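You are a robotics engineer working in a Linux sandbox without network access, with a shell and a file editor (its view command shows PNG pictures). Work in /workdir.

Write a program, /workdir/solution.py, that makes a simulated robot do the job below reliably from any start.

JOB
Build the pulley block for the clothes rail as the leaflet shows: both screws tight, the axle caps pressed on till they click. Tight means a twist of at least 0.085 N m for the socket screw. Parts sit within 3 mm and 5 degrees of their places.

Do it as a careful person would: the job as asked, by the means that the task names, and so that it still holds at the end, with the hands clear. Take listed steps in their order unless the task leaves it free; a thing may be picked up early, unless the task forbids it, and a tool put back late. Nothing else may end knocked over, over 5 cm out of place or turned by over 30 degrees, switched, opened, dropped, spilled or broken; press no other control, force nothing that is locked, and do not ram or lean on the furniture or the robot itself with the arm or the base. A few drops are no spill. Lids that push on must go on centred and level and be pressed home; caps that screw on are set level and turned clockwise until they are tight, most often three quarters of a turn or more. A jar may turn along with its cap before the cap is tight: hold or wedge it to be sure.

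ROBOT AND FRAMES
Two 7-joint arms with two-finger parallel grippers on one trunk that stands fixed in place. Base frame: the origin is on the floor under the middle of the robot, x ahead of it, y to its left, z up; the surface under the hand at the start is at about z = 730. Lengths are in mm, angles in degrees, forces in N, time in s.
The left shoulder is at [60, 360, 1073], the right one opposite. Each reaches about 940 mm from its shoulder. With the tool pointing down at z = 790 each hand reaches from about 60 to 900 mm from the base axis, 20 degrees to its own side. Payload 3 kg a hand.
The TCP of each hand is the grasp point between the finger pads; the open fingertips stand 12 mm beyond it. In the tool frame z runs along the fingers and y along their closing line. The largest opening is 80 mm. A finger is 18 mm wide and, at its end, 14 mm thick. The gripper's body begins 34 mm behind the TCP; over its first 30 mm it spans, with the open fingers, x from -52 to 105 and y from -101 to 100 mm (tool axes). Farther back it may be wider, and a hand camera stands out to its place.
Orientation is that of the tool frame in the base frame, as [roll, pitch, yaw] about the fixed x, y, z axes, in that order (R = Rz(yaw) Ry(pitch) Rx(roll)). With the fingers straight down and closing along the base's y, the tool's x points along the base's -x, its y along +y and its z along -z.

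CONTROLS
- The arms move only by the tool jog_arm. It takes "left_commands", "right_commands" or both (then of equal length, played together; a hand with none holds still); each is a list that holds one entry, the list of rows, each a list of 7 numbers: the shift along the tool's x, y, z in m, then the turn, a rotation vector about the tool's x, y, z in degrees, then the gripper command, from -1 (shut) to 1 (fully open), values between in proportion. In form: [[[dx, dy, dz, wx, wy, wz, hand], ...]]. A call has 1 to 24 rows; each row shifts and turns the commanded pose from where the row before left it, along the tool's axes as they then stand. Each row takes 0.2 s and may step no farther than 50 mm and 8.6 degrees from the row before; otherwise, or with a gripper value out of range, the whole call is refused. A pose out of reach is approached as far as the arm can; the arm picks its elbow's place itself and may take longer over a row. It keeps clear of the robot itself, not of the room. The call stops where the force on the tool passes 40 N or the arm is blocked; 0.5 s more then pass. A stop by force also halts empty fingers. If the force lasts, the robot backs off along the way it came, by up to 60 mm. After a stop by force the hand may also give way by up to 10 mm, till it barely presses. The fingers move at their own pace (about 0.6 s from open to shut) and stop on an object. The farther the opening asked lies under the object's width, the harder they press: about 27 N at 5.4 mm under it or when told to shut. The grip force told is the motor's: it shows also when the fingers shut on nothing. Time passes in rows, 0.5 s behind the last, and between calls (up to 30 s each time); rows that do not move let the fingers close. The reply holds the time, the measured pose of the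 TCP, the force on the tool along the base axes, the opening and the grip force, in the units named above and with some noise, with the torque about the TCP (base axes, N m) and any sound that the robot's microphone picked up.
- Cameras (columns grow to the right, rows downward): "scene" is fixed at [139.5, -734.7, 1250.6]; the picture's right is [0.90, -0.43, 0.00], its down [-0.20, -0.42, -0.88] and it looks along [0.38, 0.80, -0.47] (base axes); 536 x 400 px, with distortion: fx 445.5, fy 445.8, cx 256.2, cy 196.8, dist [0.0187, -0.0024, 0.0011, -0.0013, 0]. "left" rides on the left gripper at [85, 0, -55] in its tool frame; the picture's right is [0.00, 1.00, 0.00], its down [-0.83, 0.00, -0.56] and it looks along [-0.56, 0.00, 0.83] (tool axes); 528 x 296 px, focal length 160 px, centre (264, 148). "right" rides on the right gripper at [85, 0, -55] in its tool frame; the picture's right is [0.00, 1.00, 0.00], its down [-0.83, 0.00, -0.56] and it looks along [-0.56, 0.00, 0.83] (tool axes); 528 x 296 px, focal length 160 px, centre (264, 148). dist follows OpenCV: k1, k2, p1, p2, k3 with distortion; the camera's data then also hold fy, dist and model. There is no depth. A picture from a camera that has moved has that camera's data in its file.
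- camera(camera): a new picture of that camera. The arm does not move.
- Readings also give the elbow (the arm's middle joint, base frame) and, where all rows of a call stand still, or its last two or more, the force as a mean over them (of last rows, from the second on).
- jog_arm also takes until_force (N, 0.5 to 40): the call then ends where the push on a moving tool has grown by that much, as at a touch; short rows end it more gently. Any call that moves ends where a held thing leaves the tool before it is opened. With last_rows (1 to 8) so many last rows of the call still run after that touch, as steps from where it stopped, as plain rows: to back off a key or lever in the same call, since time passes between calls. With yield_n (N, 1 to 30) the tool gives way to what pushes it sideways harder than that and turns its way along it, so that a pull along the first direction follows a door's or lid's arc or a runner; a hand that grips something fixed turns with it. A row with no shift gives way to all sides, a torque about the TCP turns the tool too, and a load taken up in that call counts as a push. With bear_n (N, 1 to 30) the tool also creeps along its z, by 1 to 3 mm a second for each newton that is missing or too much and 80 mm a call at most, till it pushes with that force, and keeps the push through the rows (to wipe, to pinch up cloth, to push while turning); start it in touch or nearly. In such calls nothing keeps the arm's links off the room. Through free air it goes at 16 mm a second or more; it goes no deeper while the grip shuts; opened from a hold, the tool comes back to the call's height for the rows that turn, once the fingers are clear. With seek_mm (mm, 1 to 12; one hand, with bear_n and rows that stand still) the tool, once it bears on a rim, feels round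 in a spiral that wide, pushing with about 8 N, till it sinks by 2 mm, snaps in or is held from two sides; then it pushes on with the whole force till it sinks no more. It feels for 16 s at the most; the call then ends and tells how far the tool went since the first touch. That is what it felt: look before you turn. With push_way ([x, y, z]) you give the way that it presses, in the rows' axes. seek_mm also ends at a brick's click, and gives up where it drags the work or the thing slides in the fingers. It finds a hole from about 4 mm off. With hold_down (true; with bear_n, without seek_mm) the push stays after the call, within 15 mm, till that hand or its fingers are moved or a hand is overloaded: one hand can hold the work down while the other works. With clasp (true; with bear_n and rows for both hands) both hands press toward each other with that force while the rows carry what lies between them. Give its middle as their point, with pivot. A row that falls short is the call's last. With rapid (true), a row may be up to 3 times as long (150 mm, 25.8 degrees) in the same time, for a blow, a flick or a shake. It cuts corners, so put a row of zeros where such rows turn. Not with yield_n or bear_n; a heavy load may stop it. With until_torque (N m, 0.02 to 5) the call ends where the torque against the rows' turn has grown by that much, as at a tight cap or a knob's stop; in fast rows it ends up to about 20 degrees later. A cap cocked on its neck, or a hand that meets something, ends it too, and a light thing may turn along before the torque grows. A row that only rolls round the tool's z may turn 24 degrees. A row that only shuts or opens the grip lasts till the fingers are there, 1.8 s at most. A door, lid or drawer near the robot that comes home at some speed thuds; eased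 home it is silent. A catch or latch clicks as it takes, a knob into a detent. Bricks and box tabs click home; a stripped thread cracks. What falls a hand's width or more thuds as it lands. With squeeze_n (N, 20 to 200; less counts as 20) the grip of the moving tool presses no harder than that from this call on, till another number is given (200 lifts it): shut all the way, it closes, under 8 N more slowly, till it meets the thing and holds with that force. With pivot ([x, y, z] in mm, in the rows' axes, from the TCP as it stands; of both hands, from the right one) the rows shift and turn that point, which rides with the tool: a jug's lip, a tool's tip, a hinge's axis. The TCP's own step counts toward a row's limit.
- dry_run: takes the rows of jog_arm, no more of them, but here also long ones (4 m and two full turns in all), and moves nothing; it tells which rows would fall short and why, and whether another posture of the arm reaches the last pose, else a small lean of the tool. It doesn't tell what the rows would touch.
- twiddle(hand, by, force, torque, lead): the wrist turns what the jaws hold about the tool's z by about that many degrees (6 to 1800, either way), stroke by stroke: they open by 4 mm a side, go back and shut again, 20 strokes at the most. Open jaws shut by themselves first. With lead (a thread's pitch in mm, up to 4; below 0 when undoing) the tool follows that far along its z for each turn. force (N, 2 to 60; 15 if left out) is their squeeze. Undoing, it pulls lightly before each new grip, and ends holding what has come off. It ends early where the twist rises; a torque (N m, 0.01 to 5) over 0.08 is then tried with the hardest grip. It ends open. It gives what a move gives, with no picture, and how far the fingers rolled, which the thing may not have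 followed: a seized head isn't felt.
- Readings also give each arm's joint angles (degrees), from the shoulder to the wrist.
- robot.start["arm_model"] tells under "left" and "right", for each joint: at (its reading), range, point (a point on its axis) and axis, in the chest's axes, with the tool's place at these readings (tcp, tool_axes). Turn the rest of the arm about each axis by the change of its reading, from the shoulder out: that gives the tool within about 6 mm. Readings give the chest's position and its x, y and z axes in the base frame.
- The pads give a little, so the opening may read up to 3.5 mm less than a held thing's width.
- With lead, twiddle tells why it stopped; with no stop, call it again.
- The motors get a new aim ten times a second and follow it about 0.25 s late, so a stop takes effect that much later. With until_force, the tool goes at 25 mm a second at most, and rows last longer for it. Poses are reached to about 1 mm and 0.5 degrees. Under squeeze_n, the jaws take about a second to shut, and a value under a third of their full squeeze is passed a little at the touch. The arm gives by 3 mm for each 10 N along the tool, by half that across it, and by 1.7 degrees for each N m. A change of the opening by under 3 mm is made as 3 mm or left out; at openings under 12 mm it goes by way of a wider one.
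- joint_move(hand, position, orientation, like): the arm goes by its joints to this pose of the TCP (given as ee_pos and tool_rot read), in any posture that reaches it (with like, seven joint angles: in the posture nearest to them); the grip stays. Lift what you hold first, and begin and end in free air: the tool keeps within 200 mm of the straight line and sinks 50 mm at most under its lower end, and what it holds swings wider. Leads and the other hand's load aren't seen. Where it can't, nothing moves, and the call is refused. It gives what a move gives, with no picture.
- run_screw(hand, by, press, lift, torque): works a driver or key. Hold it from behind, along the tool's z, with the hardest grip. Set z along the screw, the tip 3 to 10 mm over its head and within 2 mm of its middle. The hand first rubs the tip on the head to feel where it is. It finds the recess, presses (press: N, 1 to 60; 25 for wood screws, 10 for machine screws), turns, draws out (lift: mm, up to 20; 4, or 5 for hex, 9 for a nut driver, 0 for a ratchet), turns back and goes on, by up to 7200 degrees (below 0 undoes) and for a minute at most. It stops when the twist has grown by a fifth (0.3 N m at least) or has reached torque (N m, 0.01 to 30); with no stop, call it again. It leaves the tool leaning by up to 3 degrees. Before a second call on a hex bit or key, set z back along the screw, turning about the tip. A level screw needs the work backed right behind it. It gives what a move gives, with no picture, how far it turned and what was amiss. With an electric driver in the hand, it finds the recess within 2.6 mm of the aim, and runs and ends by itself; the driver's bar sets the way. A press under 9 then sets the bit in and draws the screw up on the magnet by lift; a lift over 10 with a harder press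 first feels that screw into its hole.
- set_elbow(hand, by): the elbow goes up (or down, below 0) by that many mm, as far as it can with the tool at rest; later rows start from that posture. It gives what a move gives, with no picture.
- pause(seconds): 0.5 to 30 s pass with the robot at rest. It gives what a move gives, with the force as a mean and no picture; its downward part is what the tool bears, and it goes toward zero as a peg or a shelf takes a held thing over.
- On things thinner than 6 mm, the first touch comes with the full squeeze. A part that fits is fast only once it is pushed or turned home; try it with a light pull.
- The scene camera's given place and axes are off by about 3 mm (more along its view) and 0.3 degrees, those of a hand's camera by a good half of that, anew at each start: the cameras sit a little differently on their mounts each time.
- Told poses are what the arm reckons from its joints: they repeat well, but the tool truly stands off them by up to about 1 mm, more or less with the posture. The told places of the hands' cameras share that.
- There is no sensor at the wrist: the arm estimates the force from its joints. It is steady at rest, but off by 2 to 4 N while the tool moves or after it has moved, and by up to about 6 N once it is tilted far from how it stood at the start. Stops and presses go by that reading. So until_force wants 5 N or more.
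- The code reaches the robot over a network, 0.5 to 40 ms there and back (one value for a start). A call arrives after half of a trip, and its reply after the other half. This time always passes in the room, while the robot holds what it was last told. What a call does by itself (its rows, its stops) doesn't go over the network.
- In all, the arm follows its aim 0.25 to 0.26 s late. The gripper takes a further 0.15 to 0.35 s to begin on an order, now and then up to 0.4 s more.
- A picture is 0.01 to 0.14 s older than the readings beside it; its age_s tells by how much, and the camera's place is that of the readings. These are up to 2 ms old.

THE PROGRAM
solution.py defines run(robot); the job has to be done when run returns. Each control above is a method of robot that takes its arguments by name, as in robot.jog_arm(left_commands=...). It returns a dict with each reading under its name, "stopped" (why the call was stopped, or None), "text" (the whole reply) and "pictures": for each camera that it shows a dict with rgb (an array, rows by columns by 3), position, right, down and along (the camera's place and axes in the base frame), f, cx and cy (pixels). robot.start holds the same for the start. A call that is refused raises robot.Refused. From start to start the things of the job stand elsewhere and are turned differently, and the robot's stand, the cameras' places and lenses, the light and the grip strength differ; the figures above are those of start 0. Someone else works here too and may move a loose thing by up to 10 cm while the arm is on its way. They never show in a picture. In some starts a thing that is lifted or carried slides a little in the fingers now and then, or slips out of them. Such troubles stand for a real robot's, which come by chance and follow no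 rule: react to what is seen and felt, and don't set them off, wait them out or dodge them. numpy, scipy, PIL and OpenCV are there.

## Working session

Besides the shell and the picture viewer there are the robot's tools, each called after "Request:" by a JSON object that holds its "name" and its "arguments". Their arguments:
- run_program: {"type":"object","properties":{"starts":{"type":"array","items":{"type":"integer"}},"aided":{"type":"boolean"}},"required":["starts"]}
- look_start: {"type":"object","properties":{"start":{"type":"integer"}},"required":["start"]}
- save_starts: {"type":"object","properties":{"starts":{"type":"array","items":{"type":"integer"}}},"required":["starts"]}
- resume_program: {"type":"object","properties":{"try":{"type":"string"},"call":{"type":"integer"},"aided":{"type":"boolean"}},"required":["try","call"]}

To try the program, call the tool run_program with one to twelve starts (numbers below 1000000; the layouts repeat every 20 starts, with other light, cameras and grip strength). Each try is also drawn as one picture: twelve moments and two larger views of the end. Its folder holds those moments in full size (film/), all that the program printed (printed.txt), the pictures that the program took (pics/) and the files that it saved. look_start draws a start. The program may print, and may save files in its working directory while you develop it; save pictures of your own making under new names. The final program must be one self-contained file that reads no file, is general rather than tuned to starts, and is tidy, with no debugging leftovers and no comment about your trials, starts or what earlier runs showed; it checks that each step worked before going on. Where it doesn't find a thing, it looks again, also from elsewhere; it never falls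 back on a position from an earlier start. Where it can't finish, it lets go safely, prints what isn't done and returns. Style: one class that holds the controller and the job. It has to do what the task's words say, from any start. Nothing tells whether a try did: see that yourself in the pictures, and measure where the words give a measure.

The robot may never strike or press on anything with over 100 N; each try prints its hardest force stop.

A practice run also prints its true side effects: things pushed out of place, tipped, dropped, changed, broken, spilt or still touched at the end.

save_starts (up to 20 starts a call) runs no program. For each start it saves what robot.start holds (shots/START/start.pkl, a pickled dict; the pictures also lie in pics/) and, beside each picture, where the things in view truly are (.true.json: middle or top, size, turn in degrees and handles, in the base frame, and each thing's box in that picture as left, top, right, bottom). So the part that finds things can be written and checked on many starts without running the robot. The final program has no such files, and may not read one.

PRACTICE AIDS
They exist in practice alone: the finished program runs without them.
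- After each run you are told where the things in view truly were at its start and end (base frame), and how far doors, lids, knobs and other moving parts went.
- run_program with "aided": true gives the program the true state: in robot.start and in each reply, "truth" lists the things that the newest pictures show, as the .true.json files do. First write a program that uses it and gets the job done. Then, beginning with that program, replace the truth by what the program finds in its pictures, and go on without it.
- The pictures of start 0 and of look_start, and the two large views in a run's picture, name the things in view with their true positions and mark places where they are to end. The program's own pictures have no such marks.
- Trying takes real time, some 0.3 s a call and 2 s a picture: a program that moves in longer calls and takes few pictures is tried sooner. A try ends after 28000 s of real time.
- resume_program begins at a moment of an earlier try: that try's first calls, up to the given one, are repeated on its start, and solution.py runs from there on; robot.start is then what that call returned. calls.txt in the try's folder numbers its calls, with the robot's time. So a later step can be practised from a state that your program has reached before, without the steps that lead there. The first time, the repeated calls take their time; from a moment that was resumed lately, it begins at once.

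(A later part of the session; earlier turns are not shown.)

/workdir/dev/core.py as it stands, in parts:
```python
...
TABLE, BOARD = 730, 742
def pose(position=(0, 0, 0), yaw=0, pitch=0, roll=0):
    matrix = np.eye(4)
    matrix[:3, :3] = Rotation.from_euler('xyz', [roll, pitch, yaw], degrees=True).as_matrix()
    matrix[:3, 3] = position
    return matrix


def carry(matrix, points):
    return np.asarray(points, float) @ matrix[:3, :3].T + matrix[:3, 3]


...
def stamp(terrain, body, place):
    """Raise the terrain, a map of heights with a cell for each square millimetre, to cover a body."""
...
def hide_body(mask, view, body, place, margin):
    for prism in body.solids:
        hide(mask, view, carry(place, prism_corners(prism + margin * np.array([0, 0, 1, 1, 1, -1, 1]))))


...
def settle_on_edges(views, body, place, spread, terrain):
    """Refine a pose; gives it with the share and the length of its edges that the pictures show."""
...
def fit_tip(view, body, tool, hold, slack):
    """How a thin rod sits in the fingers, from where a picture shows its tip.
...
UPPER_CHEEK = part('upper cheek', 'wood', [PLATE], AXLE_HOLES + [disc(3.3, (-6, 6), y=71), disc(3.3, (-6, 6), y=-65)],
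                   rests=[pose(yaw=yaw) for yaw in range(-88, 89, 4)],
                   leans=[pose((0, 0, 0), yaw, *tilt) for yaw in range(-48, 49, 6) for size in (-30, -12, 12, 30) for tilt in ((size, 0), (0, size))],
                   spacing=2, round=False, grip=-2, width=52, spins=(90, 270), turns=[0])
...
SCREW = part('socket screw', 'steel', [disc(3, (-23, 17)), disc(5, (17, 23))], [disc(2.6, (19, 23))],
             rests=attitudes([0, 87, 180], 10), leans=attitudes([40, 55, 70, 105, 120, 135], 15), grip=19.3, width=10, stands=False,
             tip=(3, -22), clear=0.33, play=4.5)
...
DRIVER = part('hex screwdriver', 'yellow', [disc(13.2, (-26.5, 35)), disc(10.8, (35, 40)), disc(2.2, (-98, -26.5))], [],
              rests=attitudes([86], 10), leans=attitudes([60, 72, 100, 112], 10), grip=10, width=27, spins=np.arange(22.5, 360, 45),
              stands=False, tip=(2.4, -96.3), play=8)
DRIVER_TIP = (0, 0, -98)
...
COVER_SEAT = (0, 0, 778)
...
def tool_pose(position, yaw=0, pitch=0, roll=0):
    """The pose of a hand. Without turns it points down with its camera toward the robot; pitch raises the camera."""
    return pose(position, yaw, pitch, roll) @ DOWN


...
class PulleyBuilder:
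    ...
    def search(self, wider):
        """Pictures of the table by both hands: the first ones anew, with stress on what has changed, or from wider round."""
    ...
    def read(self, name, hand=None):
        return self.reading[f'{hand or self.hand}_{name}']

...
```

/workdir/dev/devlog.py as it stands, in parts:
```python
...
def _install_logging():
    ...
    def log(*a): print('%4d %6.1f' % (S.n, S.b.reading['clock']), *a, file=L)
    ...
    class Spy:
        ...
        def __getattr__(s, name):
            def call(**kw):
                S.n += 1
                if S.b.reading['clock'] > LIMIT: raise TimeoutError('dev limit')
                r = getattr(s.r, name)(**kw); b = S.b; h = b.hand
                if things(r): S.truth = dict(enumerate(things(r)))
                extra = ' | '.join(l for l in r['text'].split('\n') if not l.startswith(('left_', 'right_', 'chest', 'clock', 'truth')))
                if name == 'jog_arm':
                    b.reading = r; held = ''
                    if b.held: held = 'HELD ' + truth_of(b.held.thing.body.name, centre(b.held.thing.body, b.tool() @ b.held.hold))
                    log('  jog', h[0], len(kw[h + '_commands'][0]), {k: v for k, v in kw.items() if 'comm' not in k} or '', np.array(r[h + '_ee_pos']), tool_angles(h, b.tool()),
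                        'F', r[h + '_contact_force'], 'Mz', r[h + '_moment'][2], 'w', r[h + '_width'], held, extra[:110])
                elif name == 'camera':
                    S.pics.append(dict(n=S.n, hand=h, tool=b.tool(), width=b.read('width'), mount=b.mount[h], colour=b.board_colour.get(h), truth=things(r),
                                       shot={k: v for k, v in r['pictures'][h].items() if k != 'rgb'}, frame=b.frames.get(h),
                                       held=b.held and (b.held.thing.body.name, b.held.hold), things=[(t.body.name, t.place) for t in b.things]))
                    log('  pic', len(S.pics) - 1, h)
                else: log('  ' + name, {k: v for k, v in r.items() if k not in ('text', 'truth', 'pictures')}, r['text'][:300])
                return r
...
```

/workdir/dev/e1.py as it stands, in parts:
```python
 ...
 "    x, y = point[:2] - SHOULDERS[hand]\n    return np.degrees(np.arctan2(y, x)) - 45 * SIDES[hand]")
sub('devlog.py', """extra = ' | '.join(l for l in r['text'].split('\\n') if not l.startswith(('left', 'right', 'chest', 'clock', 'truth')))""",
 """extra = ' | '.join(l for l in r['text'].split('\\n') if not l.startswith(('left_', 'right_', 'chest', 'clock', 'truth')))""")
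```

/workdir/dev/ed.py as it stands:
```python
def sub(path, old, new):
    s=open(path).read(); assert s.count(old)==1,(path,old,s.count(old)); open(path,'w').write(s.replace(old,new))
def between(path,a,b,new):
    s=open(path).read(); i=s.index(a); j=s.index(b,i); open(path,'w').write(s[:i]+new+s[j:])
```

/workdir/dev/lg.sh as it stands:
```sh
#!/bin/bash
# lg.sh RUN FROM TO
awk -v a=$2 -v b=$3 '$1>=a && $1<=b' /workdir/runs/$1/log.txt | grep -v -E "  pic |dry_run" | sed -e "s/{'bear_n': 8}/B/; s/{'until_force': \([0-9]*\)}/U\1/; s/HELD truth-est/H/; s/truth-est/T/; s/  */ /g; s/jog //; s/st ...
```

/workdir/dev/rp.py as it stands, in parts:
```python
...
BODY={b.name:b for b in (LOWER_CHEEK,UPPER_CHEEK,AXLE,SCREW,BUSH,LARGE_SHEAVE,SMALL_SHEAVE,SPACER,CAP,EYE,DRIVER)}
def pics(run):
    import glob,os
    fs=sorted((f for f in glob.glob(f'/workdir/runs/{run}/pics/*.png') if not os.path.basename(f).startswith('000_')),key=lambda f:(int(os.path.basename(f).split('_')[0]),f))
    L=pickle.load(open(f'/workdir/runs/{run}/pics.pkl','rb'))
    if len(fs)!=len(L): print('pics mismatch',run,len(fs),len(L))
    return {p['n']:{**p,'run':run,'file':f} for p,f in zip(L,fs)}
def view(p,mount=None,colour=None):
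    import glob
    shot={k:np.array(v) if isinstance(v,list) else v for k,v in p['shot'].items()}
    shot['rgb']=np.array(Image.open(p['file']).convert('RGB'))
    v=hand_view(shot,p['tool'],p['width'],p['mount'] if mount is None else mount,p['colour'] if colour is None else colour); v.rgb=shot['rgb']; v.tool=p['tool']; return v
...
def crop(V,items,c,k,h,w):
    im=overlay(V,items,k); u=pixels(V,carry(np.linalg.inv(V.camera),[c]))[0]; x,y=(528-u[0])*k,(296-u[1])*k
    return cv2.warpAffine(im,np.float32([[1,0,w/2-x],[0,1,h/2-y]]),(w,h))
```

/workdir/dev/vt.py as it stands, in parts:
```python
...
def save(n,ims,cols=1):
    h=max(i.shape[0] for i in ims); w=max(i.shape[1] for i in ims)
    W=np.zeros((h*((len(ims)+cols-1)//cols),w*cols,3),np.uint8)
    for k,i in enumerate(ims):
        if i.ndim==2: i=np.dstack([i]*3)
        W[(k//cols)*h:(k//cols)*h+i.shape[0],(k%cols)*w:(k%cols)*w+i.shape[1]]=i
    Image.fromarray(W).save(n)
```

```bash
cd /workdir/dev; python3 - <<'EOF'
from ed import *
sub('devlog.py', "if not l.startswith(('left_', 'right_', 'chest', 'clock', 'truth')))", "if not l.startswith(('left_', 'right_', 'chest', 'clock', 'truth')) and 'joints allow' not in l)")
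s=open('lg.sh').read().replace('''sed -e "s/{'bear_n''','''sed -e "s/[a-z]* joints allow[^]]*\\]//; s/{'bear_n''');open('lg.sh','w').write(s)
EOF
ls ../runs | sed 's/_.*//' | uniq -c | tr '\n' ' '; echo; for d in ../runs/0{1[3-9],24}_*; do t=$(grep -c "TIGHTEN" $d/log.txt); [ "$t" -gt 0 ] && echo "$(basename $d) T=$t $(awk '/TIGHTEN/{f=1} /RETURN_DRIVER/{f=0} f&&/host/{$1="";$2="";$3="";printf "%s",$0}' $d/log.txt | tr -s ' ' | cut -c1-100)"; done; cat rp.py | head -50
```

```text
      1 002       1 003       1 004       1 005       1 006       1 007       1 008       1 009       1 010       4 011       1 013       8 014       3 015       1 016       5 017       1 018      12 019      12 020      12 021       1 022       1 023      12 024 
014_start60 T=3 
014_start64 T=2 
014_start67 T=2 
014_start69 T=4 
014_start77 T=2 
017_start109 T=4  [ 0.6 0.9 -0.5] [ 0.7 1.1 -0.5] [ 0. 1. -0.1] [-0.7 1. 0.3] [0. 0. 0.] [0. 0. 0.] [0. 0. 0.] [0. 0.
019_start122 T=3  [ 0.5 -1.8 -0.9] [-0.8 -2. -0.5] [-1.5 -2. -0.5]
019_start123 T=2  [ 1.4 -0.6 -0.8] [ 0.2 -0.7 0.1]
019_start126 T=4 
019_start130 T=4 
024_start144 T=3  [ 1.4 -0.1 -0.8] [ 1.2 -0.3 -0.9] [-0.6 -0.7 -0.8]
024_start145 T=2  [ 0.5 -0.3 -0.1] [0.4 0.1 0.4]
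024_start146 T=7  [ 0.2 1.3 -0.4] [ 0.4 1.6 -0.5] [ 0.4 1.4 -0.4] [ 0.4 1.5 -0.4] [ 0.4 1.2 -0.4] [ 0.4 1.4 -0.4] [ 0
024_start147 T=7  [ 1.5 1.5 -1. ] [ 1.5 1.7 -1. ] [ 1.3 1.5 -1. ] [ 1.6 1.5 -1. ] [ 1.6 1.7 -1. ] [ 1.5 1.6 -1. ] [ 1
024_start148 T=6  [ 2. 0.7 -1.4] [ 2. 0.6 -1.4] [ 2. 0.5 -1.4] [ 1.8 0.5 -1.4] [ 1.8 0.6 -1.4] [-1.4 0.8 -1.1]
024_start149 T=2  [-0.2 -0.1 -0.1] [-0.4 0.1 0.5]
024_start151 T=2  [ 1.7 -1. -0.5] [-0.4 -1.1 -0.6]
024_start152 T=2  [ 0.1 -0.8 -0.2] [-0.4 -0.4 0.7]
024_start153 T=2  [ 0.6 -0.1 -0.2] [ 0.6 -0.5 0.7]
024_start154 T=2  [ 1.1 1.1 -1. ] [-0.8 0.9 -0.7]
024_start155 T=2  [ 0.9 1.3 -0.9] [-0.9 0.7 -0.2]
from core import *
import pickle, time
from PIL import Image
np.set_printoptions(suppress=True, precision=1, linewidth=200)
BODY={b.name:b for b in (LOWER_CHEEK,UPPER_CHEEK,AXLE,SCREW,BUSH,LARGE_SHEAVE,SMALL_SHEAVE,SPACER,CAP,EYE,DRIVER)}
def pics(run):
    import glob,os
    fs=sorted((f for f in glob.glob(f'/workdir/runs/{run}/pics/*.png') if not os.path.basename(f).startswith('000_')),key=lambda f:(int(os.path.basename(f).split('_')[0]),f))
    L=pickle.load(open(f'/workdir/runs/{run}/pics.pkl','rb'))
    if len(fs)!=len(L): print('pics mismatch',run,len(fs),len(L))
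    return {p['n']:{**p,'run':run,'file':f} for p,f in zip(L,fs)}
def view(p,mount=None,colour=None):
    import glob
    shot={k:np.array(v) if isinstance(v,list) else v for k,v in p['shot'].items()}
    shot['rgb']=np.array(Image.open(p['file']).convert('RGB'))
    v=hand_view(shot,p['tool'],p['width'],p['mount'] if mount is None else mount,p['colour'] if colour is None else colour); v.rgb=shot['rgb']; v.tool=p['tool']; return v
def terrain(p,without=None):
    t=np.full((1100,1400),TABLE,np.float32); stamp(t,FIXTURES,p['frame'])
    for n,pl in p['things']:
        if pl is not None and not (without is not None and np.linalg.norm(pl[:3,3]-without[1][:3,3])<4 and n==without[0]): stamp(t,BODY[n],pl)
    return t
def overlay(V,items,k=3,gamma=.7):
    im=cv2.resize(V.rgb,None,fx=k,fy=k,interpolation=cv2.INTER_CUBIC); im=(255*(im/255.)**gamma).astype(np.uint8)
    for body,T in items:
        e=drawn_edges(V,body,np.linalg.inv(V.camera)@T)
        for u in (e.spots+.5)*k-.5:
            if 0<=u[0]<im.shape[1] and 0<=u[1]<im.shape[0]: cv2.circle(im,tuple(np.round(u*16).astype(int)),10,(255,0,255),-1,cv2.LINE_AA,4)
    return im[::-1,::-1].copy()
def crop(V,items,c,k,h,w):
    im=overlay(V,items,k); u=pixels(V,carry(np.linalg.inv(V.camera),[c]))[0]; x,y=(528-u[0])*k,(296-u[1])*k
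    return cv2.warpAffine(im,np.float32([[1,0,w/2-x],[0,1,h/2-y]]),(w,h))grep: ../runs/016_start64/log.txt: No such file or directory
bash: [: : integer expected
```

```bash
cd /workdir/dev; cat vt.py; cat > t_head.py <<'EOF'
from rp import *
import vt
ims=[]
for run in '024_start147','024_start148','024_start150':
    P=pics(run)
    c=[p for p in P.values() if p['held'] and p['held'][0] in ('hex screwdriver','socket screw')]
    row=[]
    for p in [c[0],[q for q in c if q['held'][0]==c[-1]['held'][0]][0 if run[-1]!='0' else 2]]:
        V=view(p); b=BODY[p['held'][0]]; T=p['tool']@p['held'][1]
        cen=carry(T,[0,0,b.tip[1]]); cen[2]=792
        row.append(crop(V,[(UPPER_CHEEK,p['frame']@pose(COVER_SEAT))],cen,7,330,640))
    ims.append(np.hstack(row))
Image.fromarray(np.vstack(ims)).save('../a.png')
EOF
python3 t_head.py
```

```text
import numpy as np, cv2, json, pickle
from PIL import Image
def load(path):
    d=json.load(open(path+'.json')); d={k:(np.array(v) if isinstance(v,list) else v) for k,v in d.items()}
    d['rgb']=np.array(Image.open(path+'.png').convert('RGB')); return d
def proj(c,P):
    q=np.asarray(P,float)-c['position']; z=q@c['along']; x=q@c['right']/z; y=q@c['down']/z
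    if 'dist' in c:
        k1,k2,p1,p2,k3=c['dist']; r2=x*x+y*y; s=1+k1*r2+k2*r2*r2+k3*r2**3
        x,y=x*s+2*p1*x*y+p2*(r2+2*x*x),y*s+p1*(r2+2*y*y)+2*p2*x*y
    return np.stack([c['cx']+c['f']*x,c['cy']+c.get('fy',c['f'])*y],-1)
def ortho(c,x,y,z,hx,hy,s=6,grid=10,gain=1.0,off=-0.5):
    xs=x+hx-(np.arange(int(2*hx*s))+.5)/s; ys=y+hy-(np.arange(int(2*hy*s))+.5)/s
    X,Y=np.meshgrid(xs,ys,indexing='ij'); uv=proj(c,np.stack([X,Y,0*X+z],-1)).astype(np.float32)+off
    im=cv2.remap(c['rgb'],uv[...,0],uv[...,1],cv2.INTER_CUBIC)
    im=np.clip(255*(im/255.)**(1/gain),0,255).astype(np.uint8)
    if grid:
        for gx in np.arange(-(hx//grid)*grid,hx+.1,grid):
            for gy in np.arange(-(hy//grid)*grid,hy+.1,grid):
                cv2.drawMarker(im,(int((hy-gy)*s),int((hx-gx)*s)),(255,0,0) if gx==0 or gy==0 else (0,255,255),cv2.MARKER_CROSS,5,1)
    return im
def save(n,ims,cols=1):
    h=max(i.shape[0] for i in ims); w=max(i.shape[1] for i in ims)
    W=np.zeros((h*((len(ims)+cols-1)//cols),w*cols,3),np.uint8)
    for k,i in enumerate(ims):
        if i.ndim==2: i=np.dstack([i]*3)
        W[(k//cols)*h:(k//cols)*h+i.shape[0],(k%cols)*w:(k%cols)*w+i.shape[1]]=i
    Image.fromarray(W).save(n)
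```

View /workdir/a.png

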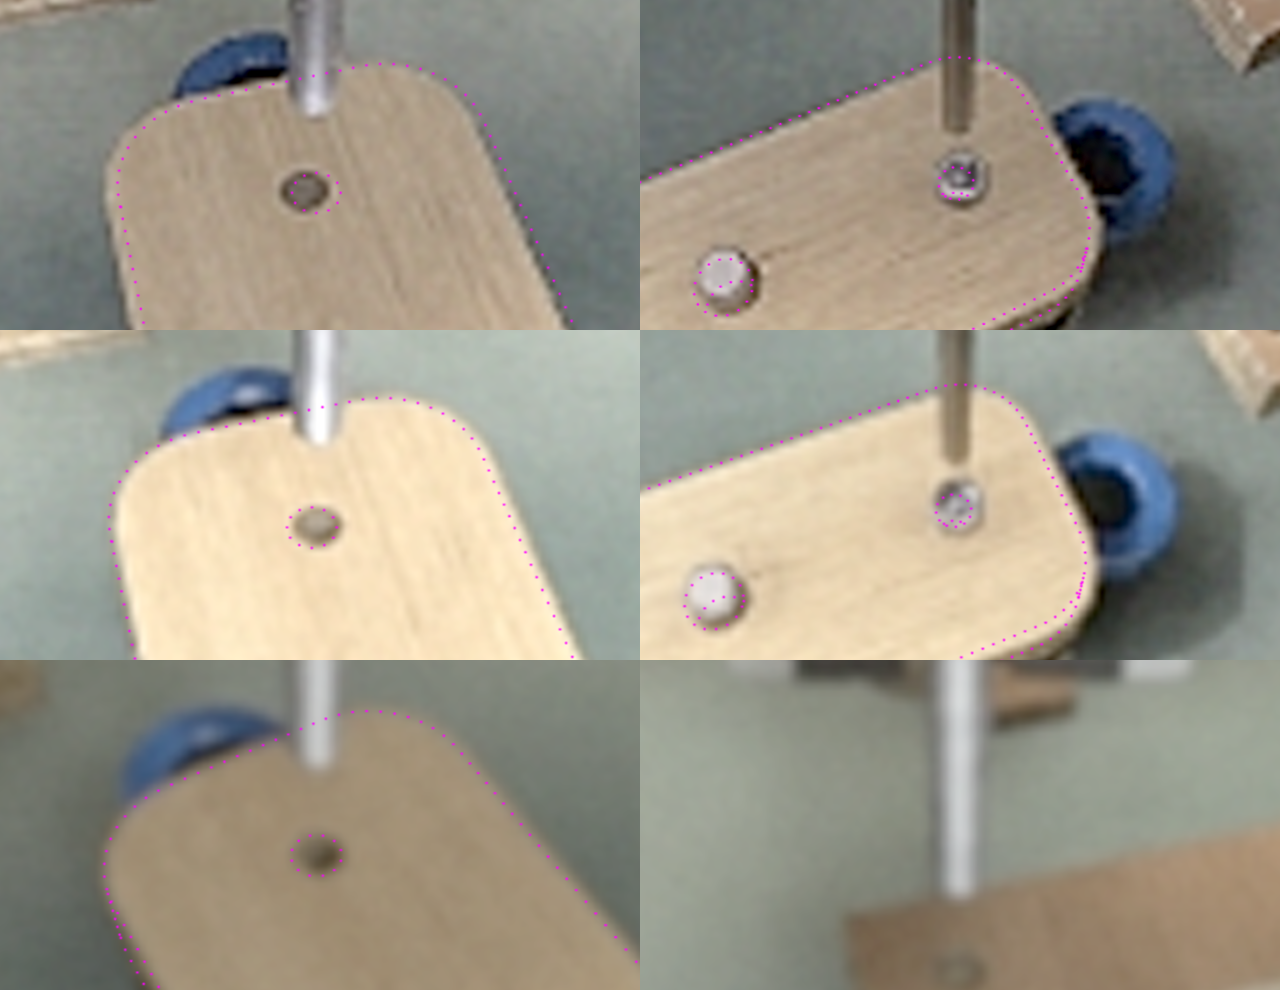

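```bash
cd /workdir/dev; cat > t_head2.py <<'EOF'
from rp import *
import glob,re,os
for d in sorted(glob.glob('../runs/024_*')+glob.glob('../runs/019_start12[23]')):
    run=os.path.basename(d); L=open(d+'/log.txt').read().split('\n'); P=None
    idx=[i for i,l in enumerate(L) if 'TIGHTEN' in l]
    for i in idx:
        seg=[]
        for l in L[i+1:]:
            if 'TIGHTEN' in l or 'RETURN_DRIVER' in l: break
            seg.append(l)
        h=[k for k,l in enumerate(seg) if ' host ' in l]
        if not h: continue
        P=P or pics(run); n=int(seg[h[0]].split()[0]); p=P[n]
        seat=(0,71) if '71' in L[i].split('(')[1][:7] else (0,-65)
        js=[l for l in seg[h[0]:] if 'jog' in l and ('until' in l or 'bear' in l)]
        def vec(l): 
            a=re.findall(r'\[([^]]*)\]',l); return np.array(a[0].split(),float),np.array(a[1].split(),float)
        T=[tool_pose(vec(l)[0],*vec(l)[1]) for l in js]
        ok=not any('SNAG' in l for l in seg)
        V=view(p); hold=p['held'][1]
        slack=float(re.search(r'slack (\S+)',[l for l in seg if ' tip ' in l][0]).group(1))
        H=fit_tip(V,DRIVER,p['tool'],hold,slack); sw=fit_tip.last[0]
        place=p['frame']@pose((*seat,767)); ter=np.full((1100,1400),TABLE,np.float32); stamp(ter,UPPER_CHEEK,p['frame']@pose(COVER_SEAT))
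        hide_body(V.clear,V,DRIVER,p['tool']@H,1)
        fit=settle_on_edges([V],SCREW,place,[1,1,0,0,0,0],ter)
        tip=np.mean([carry(t@H,DRIVER_TIP) for t in T[:4]],0); R=p['tool'][:3,:3]
        z=[t[2,3] for t in T]
        print(run[-3:],seat[1],'OK ' if ok else 'bad','head-nom',((fit.place-place)[:3,3]@R)[:2],'%.2f'%fit.share,'tip-nom',((tip-place[:3,3])@R)[:2],'tip-head',((tip-fit.place[:3,3])@R)[:2],'swing',sw,'z',np.round(np.array(z[:7])-z[0],1))
EOF
python3 t_head2.py
```

```text
122 71 OK  head-nom [0.4 0.4] 0.36 tip-nom [ 1.4 -0.3] tip-head [ 1.  -0.7] swing [0.2 1.2] z [ 0.  -0.3 -2.6 -2.6 -2.6]
122 -65 bad head-nom [0.2 0.4] 0.43 tip-nom [0.9 1.5] tip-head [0.7 1. ] swing [0.2 0.2] z [0. 0. 0. 0. 0. 0. 0.]
122 -65 OK  head-nom [ 0. -0.] 0.28 tip-nom [-0.8  1.1] tip-head [-0.8  1.1] swing [0.4 0.6] z [ 0.  -2.2 -2.2 -2.2]
123 71 OK  head-nom [0.1 0.1] 0.43 tip-nom [1.4 0.8] tip-head [1.2 0.7] swing [-0.2 -1. ] z [ 0.  -0.1 -0.1 -0.2]
123 -65 OK  head-nom [-0.5  0.2] 0.48 tip-nom [ 0.8 -0.2] tip-head [ 1.3 -0.4] swing [-1.   0.8] z [ 0.  -2.7 -2.7 -2.7]
144 71 bad head-nom [0.4 0.1] 0.37 tip-nom [ 2.  -1.4] tip-head [ 1.6 -1.6] swing [1.2 0.6] z [ 0.  -0.1 -0.1 -0.1 -0.1 -0.1  0.2]
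144 71 OK  head-nom [0.5 0. ] 0.45 tip-nom [ 0.9 -0. ] tip-head [ 0.3 -0. ] swing [1.  0.4] z [ 0.   0.1  0.1  0.  -2.3 -2.3]
144 -65 OK  head-nom [0.  0.5] 0.43 tip-nom [-0.1  0.5] tip-head [-0.1  0.1] swing [1.  0.6] z [ 0.   0.1  0.1  0.  -2.4 -2.3]
145 71 OK  head-nom [ 0.2 -0. ] 0.41 tip-nom [ 2. -0.] tip-head [ 1.8 -0. ] swing [-1.  -0.6] z [ 0.  -3.3 -3.4 -3.4]
145 -65 OK  head-nom [-0.3  0.3] 0.55 tip-nom [ 0.5 -0.4] tip-head [ 0.8 -0.7] swing [0.2 0.2] z [ 0.  -0.1 -0.1]
146 71 bad head-nom [-0.1 -0.2] 0.42 tip-nom [ 0.  -2.1] tip-head [ 0.1 -1.8] swing [ 0.  -1.6] z [ 0.  -0.1  0.   0.   0.  -0.2 -0.3]
146 71 bad head-nom [ 0.  -0.5] 0.41 tip-nom [-0.4 -3.4] tip-head [-0.4 -2.9] swing [ 0.2 -1.2] z [0. 0. 0. 0. 0. 0. 0.]
146 71 bad head-nom [ 0.  -0.3] 0.41 tip-nom [ 0.5 -1.6] tip-head [ 0.4 -1.3] swing [ 0.  -1.2] z [0.  0.1 0.1 0.1 0.1 0.1 0.1]
146 71 bad head-nom [ 0.2 -0.3] 0.38 tip-nom [ 0.1 -3.4] tip-head [-0.1 -3. ] swing [ 0.2 -1. ] z [0.  0.  0.2 0.1 0.1 0.1 0.1]
146 71 bad head-nom [ 0.4 -0.2] 0.35 tip-nom [-0.7 -1.8] tip-head [-1.1 -1.5] swing [ 0.4 -0.8] z [ 0.  -0.1 -0.2 -0.2 -0.2 -0.2 -0.2]
146 71 bad head-nom [-0.  -0.1] 0.37 tip-nom [ 1.6 -2.5] tip-head [ 1.7 -2.3] swing [ 0. -1.] z [ 0.  -0.2 -0.2 -0.2 -0.2 -0.2 -0.2]
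146 71 bad head-nom [ 0.2 -0.3] 0.37 tip-nom [-0.4 -3.7] tip-head [-0.6 -3.4] swing [ 0.2 -0.6] z [ 0.  -0.1 -0.1 -0.1 -0.1 -0.1 -0.1]
147 71 bad head-nom [0.  0.1] 0.38 tip-nom [ 0.8 -2.4] tip-head [ 0.7 -2.5] swing [2.2 0. ] z [ 0.  -0.1 -0.4 -0.4 -0.4 -0.4 -0.4]
147 71 bad head-nom [ 0.  -0.7] 0.51 tip-nom [ 0.  -3.3] tip-head [-0.  -2.7] swing [ 0.8 -0.8] z [ 0.  -0.1  0.1  0.1  0.1  0.1  0.1]
147 71 bad head-nom [ 0.3 -0.2] 0.42 tip-nom [ 0.1 -1.6] tip-head [-0.1 -1.4] swing [ 1.8 -1. ] z [0. 0. 0. 0. 0. 0. 0.]
147 71 bad head-nom [ 0.4 -0.7] 0.52 tip-nom [ 1.2 -3.8] tip-head [ 0.9 -3.1] swing [ 0.6 -1. ] z [ 0.  -0.1 -0.1 -0.1  0.   0.   0. ]
147 71 bad head-nom [ 0.2 -0.4] 0.50 tip-nom [-0.6 -2. ] tip-head [-0.8 -1.6] swing [ 0.6 -1.4] z [ 0.  -0.1 -0.1 -0.1 -0.2 -0.1 -0.1]
147 71 bad head-nom [ 0.3 -0.5] 0.45 tip-nom [ 2.2 -2.9] tip-head [ 1.9 -2.4] swing [ 0.4 -1.4] z [ 0.  -0.1  0.2  0.2  0.3  0.3  0.3]
147 71 bad head-nom [-0.1 -0.1] 0.43 tip-nom [-1.  -3.4] tip-head [-0.9 -3.3] swing [-0.2 -1. ] z [0. 0. 0. 0. 0. 0. 0.]
148 71 bad head-nom [ 0.1 -0.4] 0.39 tip-nom [ 1.4 -2.1] tip-head [ 1.4 -1.8] swing [1.4 0. ] z [0.  0.  0.  0.2 0.2 0.2 0.3]
148 71 bad head-nom [ 0.1 -0.2] 0.46 tip-nom [ 0.9 -2.4] tip-head [ 0.8 -2.2] swing [1.2 0. ] z [0.  0.  0.  0.  0.  0.1 0.1]
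148 71 bad head-nom [ 0.2 -0.1] 0.32 tip-nom [ 2.2 -1.2] tip-head [ 2.1 -1.1] swing [0.4 0. ] z [0.  0.1 0.1 0.  0.  0.  0. ]
148 71 bad head-nom [ 0.3 -0.2] 0.37 tip-nom [ 1.9 -3.2] tip-head [ 1.5 -3. ] swing [ 0.4 -0.6] z [ 0.  -0.1 -0.1 -0.1 -0.1 -0.1 -0.1]
148 71 OK  head-nom [ 0.3 -0.5] 0.44 tip-nom [0.3 0.1] tip-head [0.  0.6] swing [ 0.6 -0.2] z [ 0.  -2.4 -2.3 -2.3]
148 -65 OK  head-nom [-0.4 -0.2] 0.44 tip-nom [-1.4  0.6] tip-head [-0.9  0.8] swing [ 0.2 -0.6] z [ 0.  -0.1 -0.1  0.1]
149 71 OK  head-nom [0.3 0.1] 0.49 tip-nom [ 0.8 -0.4] tip-head [ 0.5 -0.4] swing [0.4 1. ] z [ 0.  -2.5 -2.3 -2.3]
149 -65 OK  head-nom [-0.3  0.2] 0.47 tip-nom [-0.1  0. ] tip-head [ 0.3 -0.2] swing [0.  0.8] z [ 0.  -0.2]
151 71 OK  head-nom [0.1 0. ] 0.36 tip-nom [ 1.7 -0.3] tip-head [ 1.6 -0.3] swing [0.4 1. ] z [ 0.  -3.2 -3.2 -3.2]
151 -65 OK  head-nom [0.  0.2] 0.38 tip-nom [0.3 0.2] tip-head [ 0.3 -0. ] swing [0.4 1.6] z [0.  0.1 0.1]
152 71 OK  head-nom [-0.1 -0.1] 0.38 tip-nom [ 1.  -0.4] tip-head [ 1.  -0.4] swing [-1.2  0. ] z [ 0.  -0.1 -0.1 -0.1 -0.1 -3.6 -3.6]
152 -65 OK  head-nom [-0.1  0.2] 0.39 tip-nom [ 1.1 -0.2] tip-head [ 1.2 -0.4] swing [-0.8  1.4] z [ 0.  -1.  -1.  -1.1 -3.7 -3.7 -3.7]
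153 71 OK  head-nom [0.4 0. ] 0.56 tip-nom [ 0.2 -0.3] tip-head [-0.2 -0.4] swing [-1.4 -0.8] z [0. 0. 0. 0. 0. 0. 0.]
153 -65 OK  head-nom [-0.   0.3] 0.42 tip-nom [0.6 0. ] tip-head [ 0.7 -0.2] swing [-1.2  0.2] z [ 0.  -3.3 -3.3 -3.3]
154 71 OK  head-nom [ 0.3 -0.1] 0.40 tip-nom [ 0.9 -0.8] tip-head [ 0.6 -0.7] swing [ 1.2 -0.6] z [ 0.  -2.3 -2.3 -2.3 -2.3]
154 -65 OK  head-nom [-0.1 -0.1] 0.47 tip-nom [-0.6 -0.1] tip-head [-0.4 -0.1] swing [ 0.2 -0.4] z [ 0.  -0.1 -0.1 -0.1]
155 71 OK  head-nom [0.2 0.1] 0.44 tip-nom [ 1.  -1.8] tip-head [ 0.9 -2. ] swing [ 1.4 -2.4] z [ 0.  -2.4 -2.4 -2.5 -2.5]
155 -65 OK  head-nom [-0.3  0. ] 0.52 tip-nom [-0.3 -0. ] tip-head [ 0.  -0.1] swing [1.2 0.6] z [ 0.   0.1  0.  -1.  -3.6 -3.6]
```

```bash
cd /workdir/dev; for s in 144 145 149 151 152 153 154 155; do awk '/TIGHTEN/{f=1; printf "\n%s T: ", s} /RETURN_DRIVER/{f=0} f&&/host/{g=1} /TIGHTEN/{g=0} g&&/jog/{ for(i=1;i<=NF;i++) if($i=="Mz") m=$(i+1); for(i=1;i<=NF;i++) if($i=="w") w=$(i+1); if ($0~/bear_n/) printf "%s/%s ", m, w; else printf "(%s) ", m } /RETURN_DRIVER/{g=0}' s=$s ../runs/024_start$s/log.txt; done; echo; n=$(grep -E "TIGHTEN" ../runs/024_start149/log.txt | tail -1 | awk '{print $1}'); ./lg.sh 024_start149 $n $((n+12)) 200
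```

```text
144 T: (-0.13) (0.04) (0.02) 0.02/25.4 -0.09/25.4 -0.1/25.4 -0.04/25.4 -0.02/25.4 -0.06/25.4 0.01/25.4 -0.09/25.4 
144 T: (-0.04) (-0.24) (-0.07) -0.09/25.4 -0.19/25.4 0.05/25.4 -0.02/25.4 0.23/25.4 (0.0) 
144 T: (-0.01) (-0.14) (-0.01) 0.06/25.4 -0.05/25.4 -0.01/25.4 0.05/25.4 0.29/25.4 (-0.1) 
145 T: (-0.04) (-0.02) (0.02) -0.01/25.4 0.38/25.4 0.44/25.4 (-0.08) 
145 T: (-0.06) (-0.01) (0.05) 0.31/25.4 0.32/25.4 (0.02) 
149 T: (0.03) (0.02) (0.09) 0.01/25.5 0.4/25.5 0.65/25.5 (0.06) 
149 T: (0.19) (-0.02) (0.15) 0.58/25.5 (0.04) 
151 T: (0.05) (0.02) (0.04) 0.05/25.5 0.31/25.5 0.33/25.5 (0.01) 
151 T: (0.04) (-0.03) (0.06) 0.23/25.5 0.5/25.5 (0.14) 
152 T: (-0.01) (-0.11) (0.04) 0.01/25.7 -0.04/25.7 -0.01/25.7 -0.07/25.7 -0.04/25.7 0.26/25.7 0.21/25.7 (-0.06) 
152 T: (0.13) (-0.13) (0.09) -0.02/25.7 -0.13/25.7 -0.15/25.7 0.0/25.7 0.17/25.7 0.12/25.7 0.37/25.7 (-0.07) 
153 T: (0.11) (0.14) (0.15) 0.1/25.5 0.11/25.5 0.05/25.5 0.03/25.5 0.04/25.5 0.07/25.5 0.06/25.5 0.47/25.5 0.55/25.5 (0.08) 
153 T: (-0.01) (0.02) (0.12) 0.06/25.5 0.33/25.5 0.46/25.5 (0.05) 
154 T: (-0.11) (0.01) (0.03) 0.02/25.7 0.2/25.7 0.33/25.4 0.39/25.7 (0.1) 
154 T: (0.01) (0.01) (0.01) 0.23/25.4 0.31/25.4 0.46/25.7 (-0.06) 
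155 T: (-0.11) (0.09) (0.01) 0.04/25.6 0.24/25.6 0.38/25.6 0.51/25.6 (0.06) 
155 T: (-0.04) (-0.18) (-0.1) -0.01/25.6 0.08/25.6 -0.14/25.6 0.17/25.6 0.3/25.6 (-0.13) 
 348 608.1 r 2 [575.6 -30.2 899.6] [105.3 0.1 -0.2] F [0.0, 0.9, 6.8] w 25.5 H [0.1 0.7 -0.1] tilt 0 yaw -52 
 348 608.1 TIGHTEN right (0, -65, 772.5)
 349 608.9 r 1 [575.3 -30.2 916.3] [104.8 0.3 0.4] F [-0.7, 0.9, -1.6] w 25.5 H [-0.2 0.9 0.2] tilt 1 yaw -53 
 350 611.0 r 8 [589.3 -166.6 918.3] [135.4 -0.2 -0.5] F [-1.5, 1.8, -2.7] w 25.5 H [-0.8 0.5 0.2] tilt 0 yaw -22 
 351 615.6 r 20 U6 [589.2 -166.4 897.4] [135.9 -0.2 -0.5] F [-1.6, 2.4, 0.8] w 25.5 H [-0.7 0.3 0.1] tilt 0 yaw -22 | STOP
 351 615.6 SIGHT right 
 352 616.3 r 1 [588.8 -166.8 918.9] [135.8 -0. -0.1] F [0.1, 0.8, 0.2] w 25.5 H [-1.2 1.1 0.6] tilt 0 yaw -22 
 353 617.6 r 4 [574.9 -166.5 923. ] [135.2 -0. 0. ] F [-1.3, 2.1, -0.4] w 25.5 H [-1.2 0.8 0.5] tilt 0 yaw -22 
 354 617.6 tip hex screwdriver [0. 0.8] 0.64 slack 1.4 lean 0.1 T [-1.2 0.8 0.5] tilt 0 yaw -22
 354 617.6 host [-0.4 0.1 0.5]
 355 618.5 r 1 [574.4 -165.7 910.9] [135.7 0. -0. ] F [-1.8, 0.4, -1.9] w 25.5 H [-0.7 1. -0.4] tilt 0 yaw -22 
 356 620.0 r 5 [574.7 -166.5 911.5] [124.3 -0.1 -0. ] F [-1.2, 0.9, -1.2] w 25.5 H [-0.9 0.8 0. ] tilt 0 yaw -33 
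 357 623.3 r 14 U6 [574.8 -166.5 899.7] [123.8 -0.1 -0. ] F [-1.7, 0.3, -0.1] w 25.5 H [-1. 0.8 -0.2] tilt 0 yaw -34 
 358 624.9 r 5 B [575.1 -165.9 899.5] [112.5 -0. 0.2] F [-2.7, -0.8, 7.4] w 25.5 H [-0.1 1.4 -0. ] tilt 0 yaw -45 
 359 625.8 r 2 [575.2 -165.8 899.4] [117.6 -0. 0.3] F [-1.6, -0.6, 7.9] w 25.5 H [-0.2 1.3 0.1] tilt 1 yaw -40 
 359 625.8 RETURN_DRIVER right
 359 625.8 INSERT right 
 359 625.8 SIGHT right 
 360 626.6 r 1 [574.3 -166.1 916.1] [117.1 -0. 0.2] F [-0.3, 0.8, -0.8] w 25.5 H [-0.4 0.6 0.4] tilt 1 yaw -40 
```

```bash
cd /workdir/dev; grep -E " FIT |SNAG|RUN_IN" ../runs/024_start150/log.txt | tail -16 | cut -c1-100; n=$(grep -E "FIT right socket screw \(0, -65" ../runs/024_start150/log.txt | head -1 | awk '{print $1}'); ./lg.sh 024_start150 $n $((n+75)) 200 | grep -v -E "^ ?[0-9]+ [0-9.]+ r 1 " | cut -d' ' -f2,4- | cut -c1-150
```

```text
 235  353.9 FIT right socket screw (0, 71, 772.5)
 265  401.6 RUN_IN right (0, 71, 772.5)
 280  468.5 FIT right socket screw (0, -65, 772.5)
 341  542.7 SNAG RuntimeError('the socket screw does not go into its seat')
 341  542.7 FIT right socket screw (0, -65, 772.5)
 404  616.2 SNAG RuntimeError('the socket screw does not go into its seat')
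 404  616.2 FIT right socket screw (0, -65, 772.5)
 482  708.1 SNAG RuntimeError('the socket screw does not go into its seat')
 482  708.1 FIT right socket screw (0, -65, 772.5)
 561  867.2 SNAG RuntimeError('the right hand did not get through')
 561  867.2 FIT right socket screw (0, -65, 772.5)
 635 1019.7 SNAG RuntimeError('the right hand did not get through')
 635 1019.7 FIT right socket screw (0, -65, 772.5)
 710 1174.5 SNAG RuntimeError('the right hand did not get through')
 710 1174.5 FIT right socket screw (0, -65, 772.5)
 754 1264.9 SNAG RuntimeError('the fingertips missed the socket screw')
280 r 6 U6 [626.4 -30.8 802.6] [194.8 0.1 0.1] F [0.4, 0.5, 1.3] w 0.0 | STOP
280 FIT right socket screw (0, -65, 772.5)
280 OVERLOOK right socket screw
282 r 24 [604.9 -146.9 858.3] [9.3 0.2 0.3] F [-0.5, 0.4, 0.1] w 24.1 
283 r 11 [596.4 -190.1 875.1] [-60.4 0.3 -0.1] F [-0.7, 1.2, -0.6] w 24.1 
285 r 13 [582.5 -226.4 875.3] [19.9 0.2 -0.1] F [0.0, 0.4, -0.1] w 24.1 
287 r 13 [615.9 -246.1 875.4] [99.4 -0. 0.1] F [-1.1, 1.9, 0.8] w 24.1 
289 r 13 [641.2 -216.4 875.9] [179.6 0.1 0.1] F [-1.6, -0.6, 0.3] w 24.1 
290 FIND right socket screw
291 r 7 [565.3 -243.6 822.8] [145.4 -0. -0. ] F [-0.6, 0.4, 1.8] w 24.1 
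293 r 14 [615.2 -234.9 823.5] [55. -0.1 0.1] F [-0.8, -0.8, -0.3] w 24.1 
294 confirm 2 socket screw [595.7 -266.2 768.9] moved [0.1 -0.5 -0.1] share 0.49 merit 3.1 T [-0.7 1.2 0.1] tilt 0 yaw -90
294 TAKE right socket screw 
296 r 5 [595.3 -265.9 814.4] [74.7 -0. -0. ] F [0.5, 1.3, -0.4] w 24.1 
297 confirm 1 socket screw [595.7 -267.1 768.8] moved [0. -0.9 -0.1] share 0.47 merit 1.9 T [-0.7 2.1 0.2] tilt 0 yaw -90
298 r 6 U7 [596.1 -265.7 792.9] [74.7 -0. -0. ] F [-0.4, 0.0, 1.1] w 24.1 
299 r 2 [596.2 -265.7 792.9] [74.7 -0. -0. ] F [-0.4, -0.1, 1.2] w 8.4 
299 ways 760 ('cost 1', ([74.9, -0. , 0. ]), ([74.9, -0. , 0. ]), 'lean 0')
299 INSERT right 
299 SIGHT right 
301 r 7 [625.6 -166.7 850.7] [74.7 -0. -0. ] F [-0.4, 0.4, -0.5] w 8.4 H [-0.6 0.8 0.2] tilt 0 yaw -90 
302 tip socket screw [1.2 -0.2] 0.60 slack inf lean 0.0 T [-0.6 0.8 0.2] tilt 0 yaw -90
302 host [2.2 -1. 1.3]
306 r 24 U5 [628.4 -167.7 819.2] [76. -0. 0.] F [-1.2, 0.4, 1.4] w 8.4 H [-0.4 0.8 -0.3] tilt 0 yaw -88 | STOP
308 r 24 U5 [627.9 -167.3 819.1] [76. -0. 0.] F [-0.8, 0.0, 0.9] w 8.4 H [-0.9 0.4 -0.2] tilt 0 yaw -88 | STOP
311 r 24 U5 [627.8 -167.9 819. ] [76.5 -0. 0. ] F [0.2, 0.6, 1.0] w 8.4 H [-0.8 1. -0.1] tilt 0 yaw -88 | STOP
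314 r 24 U5 [628.4 -168.1 819. ] [76. -0. 0.] F [-0.5, 0.2, 0.3] w 8.4 H [-0.4 1.2 -0.1] tilt 1 yaw -88 | STOP
317 r 24 U5 [628.2 -166.4 818.8] [76. -0. 0.] F [0.3, -0.5, 0.1] w 8.4 H [-1.2 0.5 0.1] tilt 1 yaw -88 | STOP
320 r 24 U5 [627.4 -169. 819. ] [76.5 -0.2 -0.1] F [-0.2, 0.3, 0.8] w 8.4 H [-0.4 1.1 -0.1] tilt 2 yaw -87 | STOP
323 r 24 U5 [629.2 -166.7 819.1] [76. 0.3 0.1] F [-0.6, -0.7, 0.2] w 8.4 H [-1.1 1. -0.2] tilt 1 yaw -88 | STOP
326 r 24 U5 [626.5 -167.6 819.1] [76. -0.2 -0.1] F [0.8, -0.1, 0.8] w 8.4 H [-0.5 0.7 -0.2] tilt 1 yaw -88 | STOP
329 r 24 U5 [629.3 -168.2 819.1] [76.4 0.1 0.2] F [-0.4, 0.4, 1.2] w 8.4 H [-1.2 1.4 -0.2] tilt 2 yaw -87 | STOP
332 r 24 U5 [628. -166.4 819. ] [75.9 0.2 -0.2] F [-1.0, -1.1, 1.1] w 8.4 H [-1. 1.6 -0.1] tilt 1 yaw -87 | STOP
335 r 24 U5 [627.5 -168.7 819.1] [76.3 -0. 0.1] F [-0.1, 1.2, 2.0] w 8.4 H [-0.4 0.8 -0.2] tilt 2 yaw -87 | STOP
338 r 24 U5 [629.5 -167.2 819.3] [76.3 -0. 0.1] F [-1.1, 0.1, 2.0] w 8.4 H [-0.4 1.3 -0.4] tilt 2 yaw -87 | STOP
341 r 24 U5 [627.1 -166.4 818.8] [75.8 0.1 0. ] F [-0.2, -0.4, 1.9] w 8.4 H [-1.1 1.6 0.1] tilt 1 yaw -87 | STOP
341 SNAG RuntimeError('the socket screw does not go into its seat')
341 FIT right socket screw (0, -65, 772.5)
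341 INSERT right 
341 SIGHT right 
343 r 7 [596. -265.6 829. ] [74.8 -0.3 0.2] F [0.2, 1.8, -0.5] w 8.4 H [-0.9 0.6 -0.1] tilt 2 yaw -88 
344 tip socket screw [0.4 -0.2] 0.40 slack inf lean 0.4 T [-0.9 0.6 -0.1] tilt 2 yaw -88
344 host [0. 0. 0.]
347 r 24 U6 [595.5 -265.4 793.8] [74.8 -0.2 -0.3] F [-0.3, 0.7, 2.2] w 8.4 H [-0.6 1.5 0.1] tilt 1 yaw -88 
348 r 3 U6 [596. -265.5 793. ] [74.8 -0.2 -0.3] F [0.1, 1.2, 2.1] w 8.4 H [-1.1 1.6 -0.1] tilt 1 yaw -88 | STOP
349 r 2 [595.9 -265.5 793. ] [74.8 -0.2 -0.3] F [0.1, 1.2, 2.1] w 18.5 
349 FIND right socket screw
351 r 4 [598.7 -231. 823. ] [85.2 0.2 0.2] F [-1.1, -0.9, -0.2] w 18.5 
353 r 14 [631.2 -268.5 822. ] [-4.9 0.2 -0.1] F [0.4, 1.7, 1.1] w 18.5 
354 confirm 2 socket screw [596.1 -266.4 768.9] moved [0.4 -0.7 -0.1] share 0.52 merit 3.6 T [-1.1 1.4 0.1] tilt 0 yaw -87
354 TAKE right socket screw 
```

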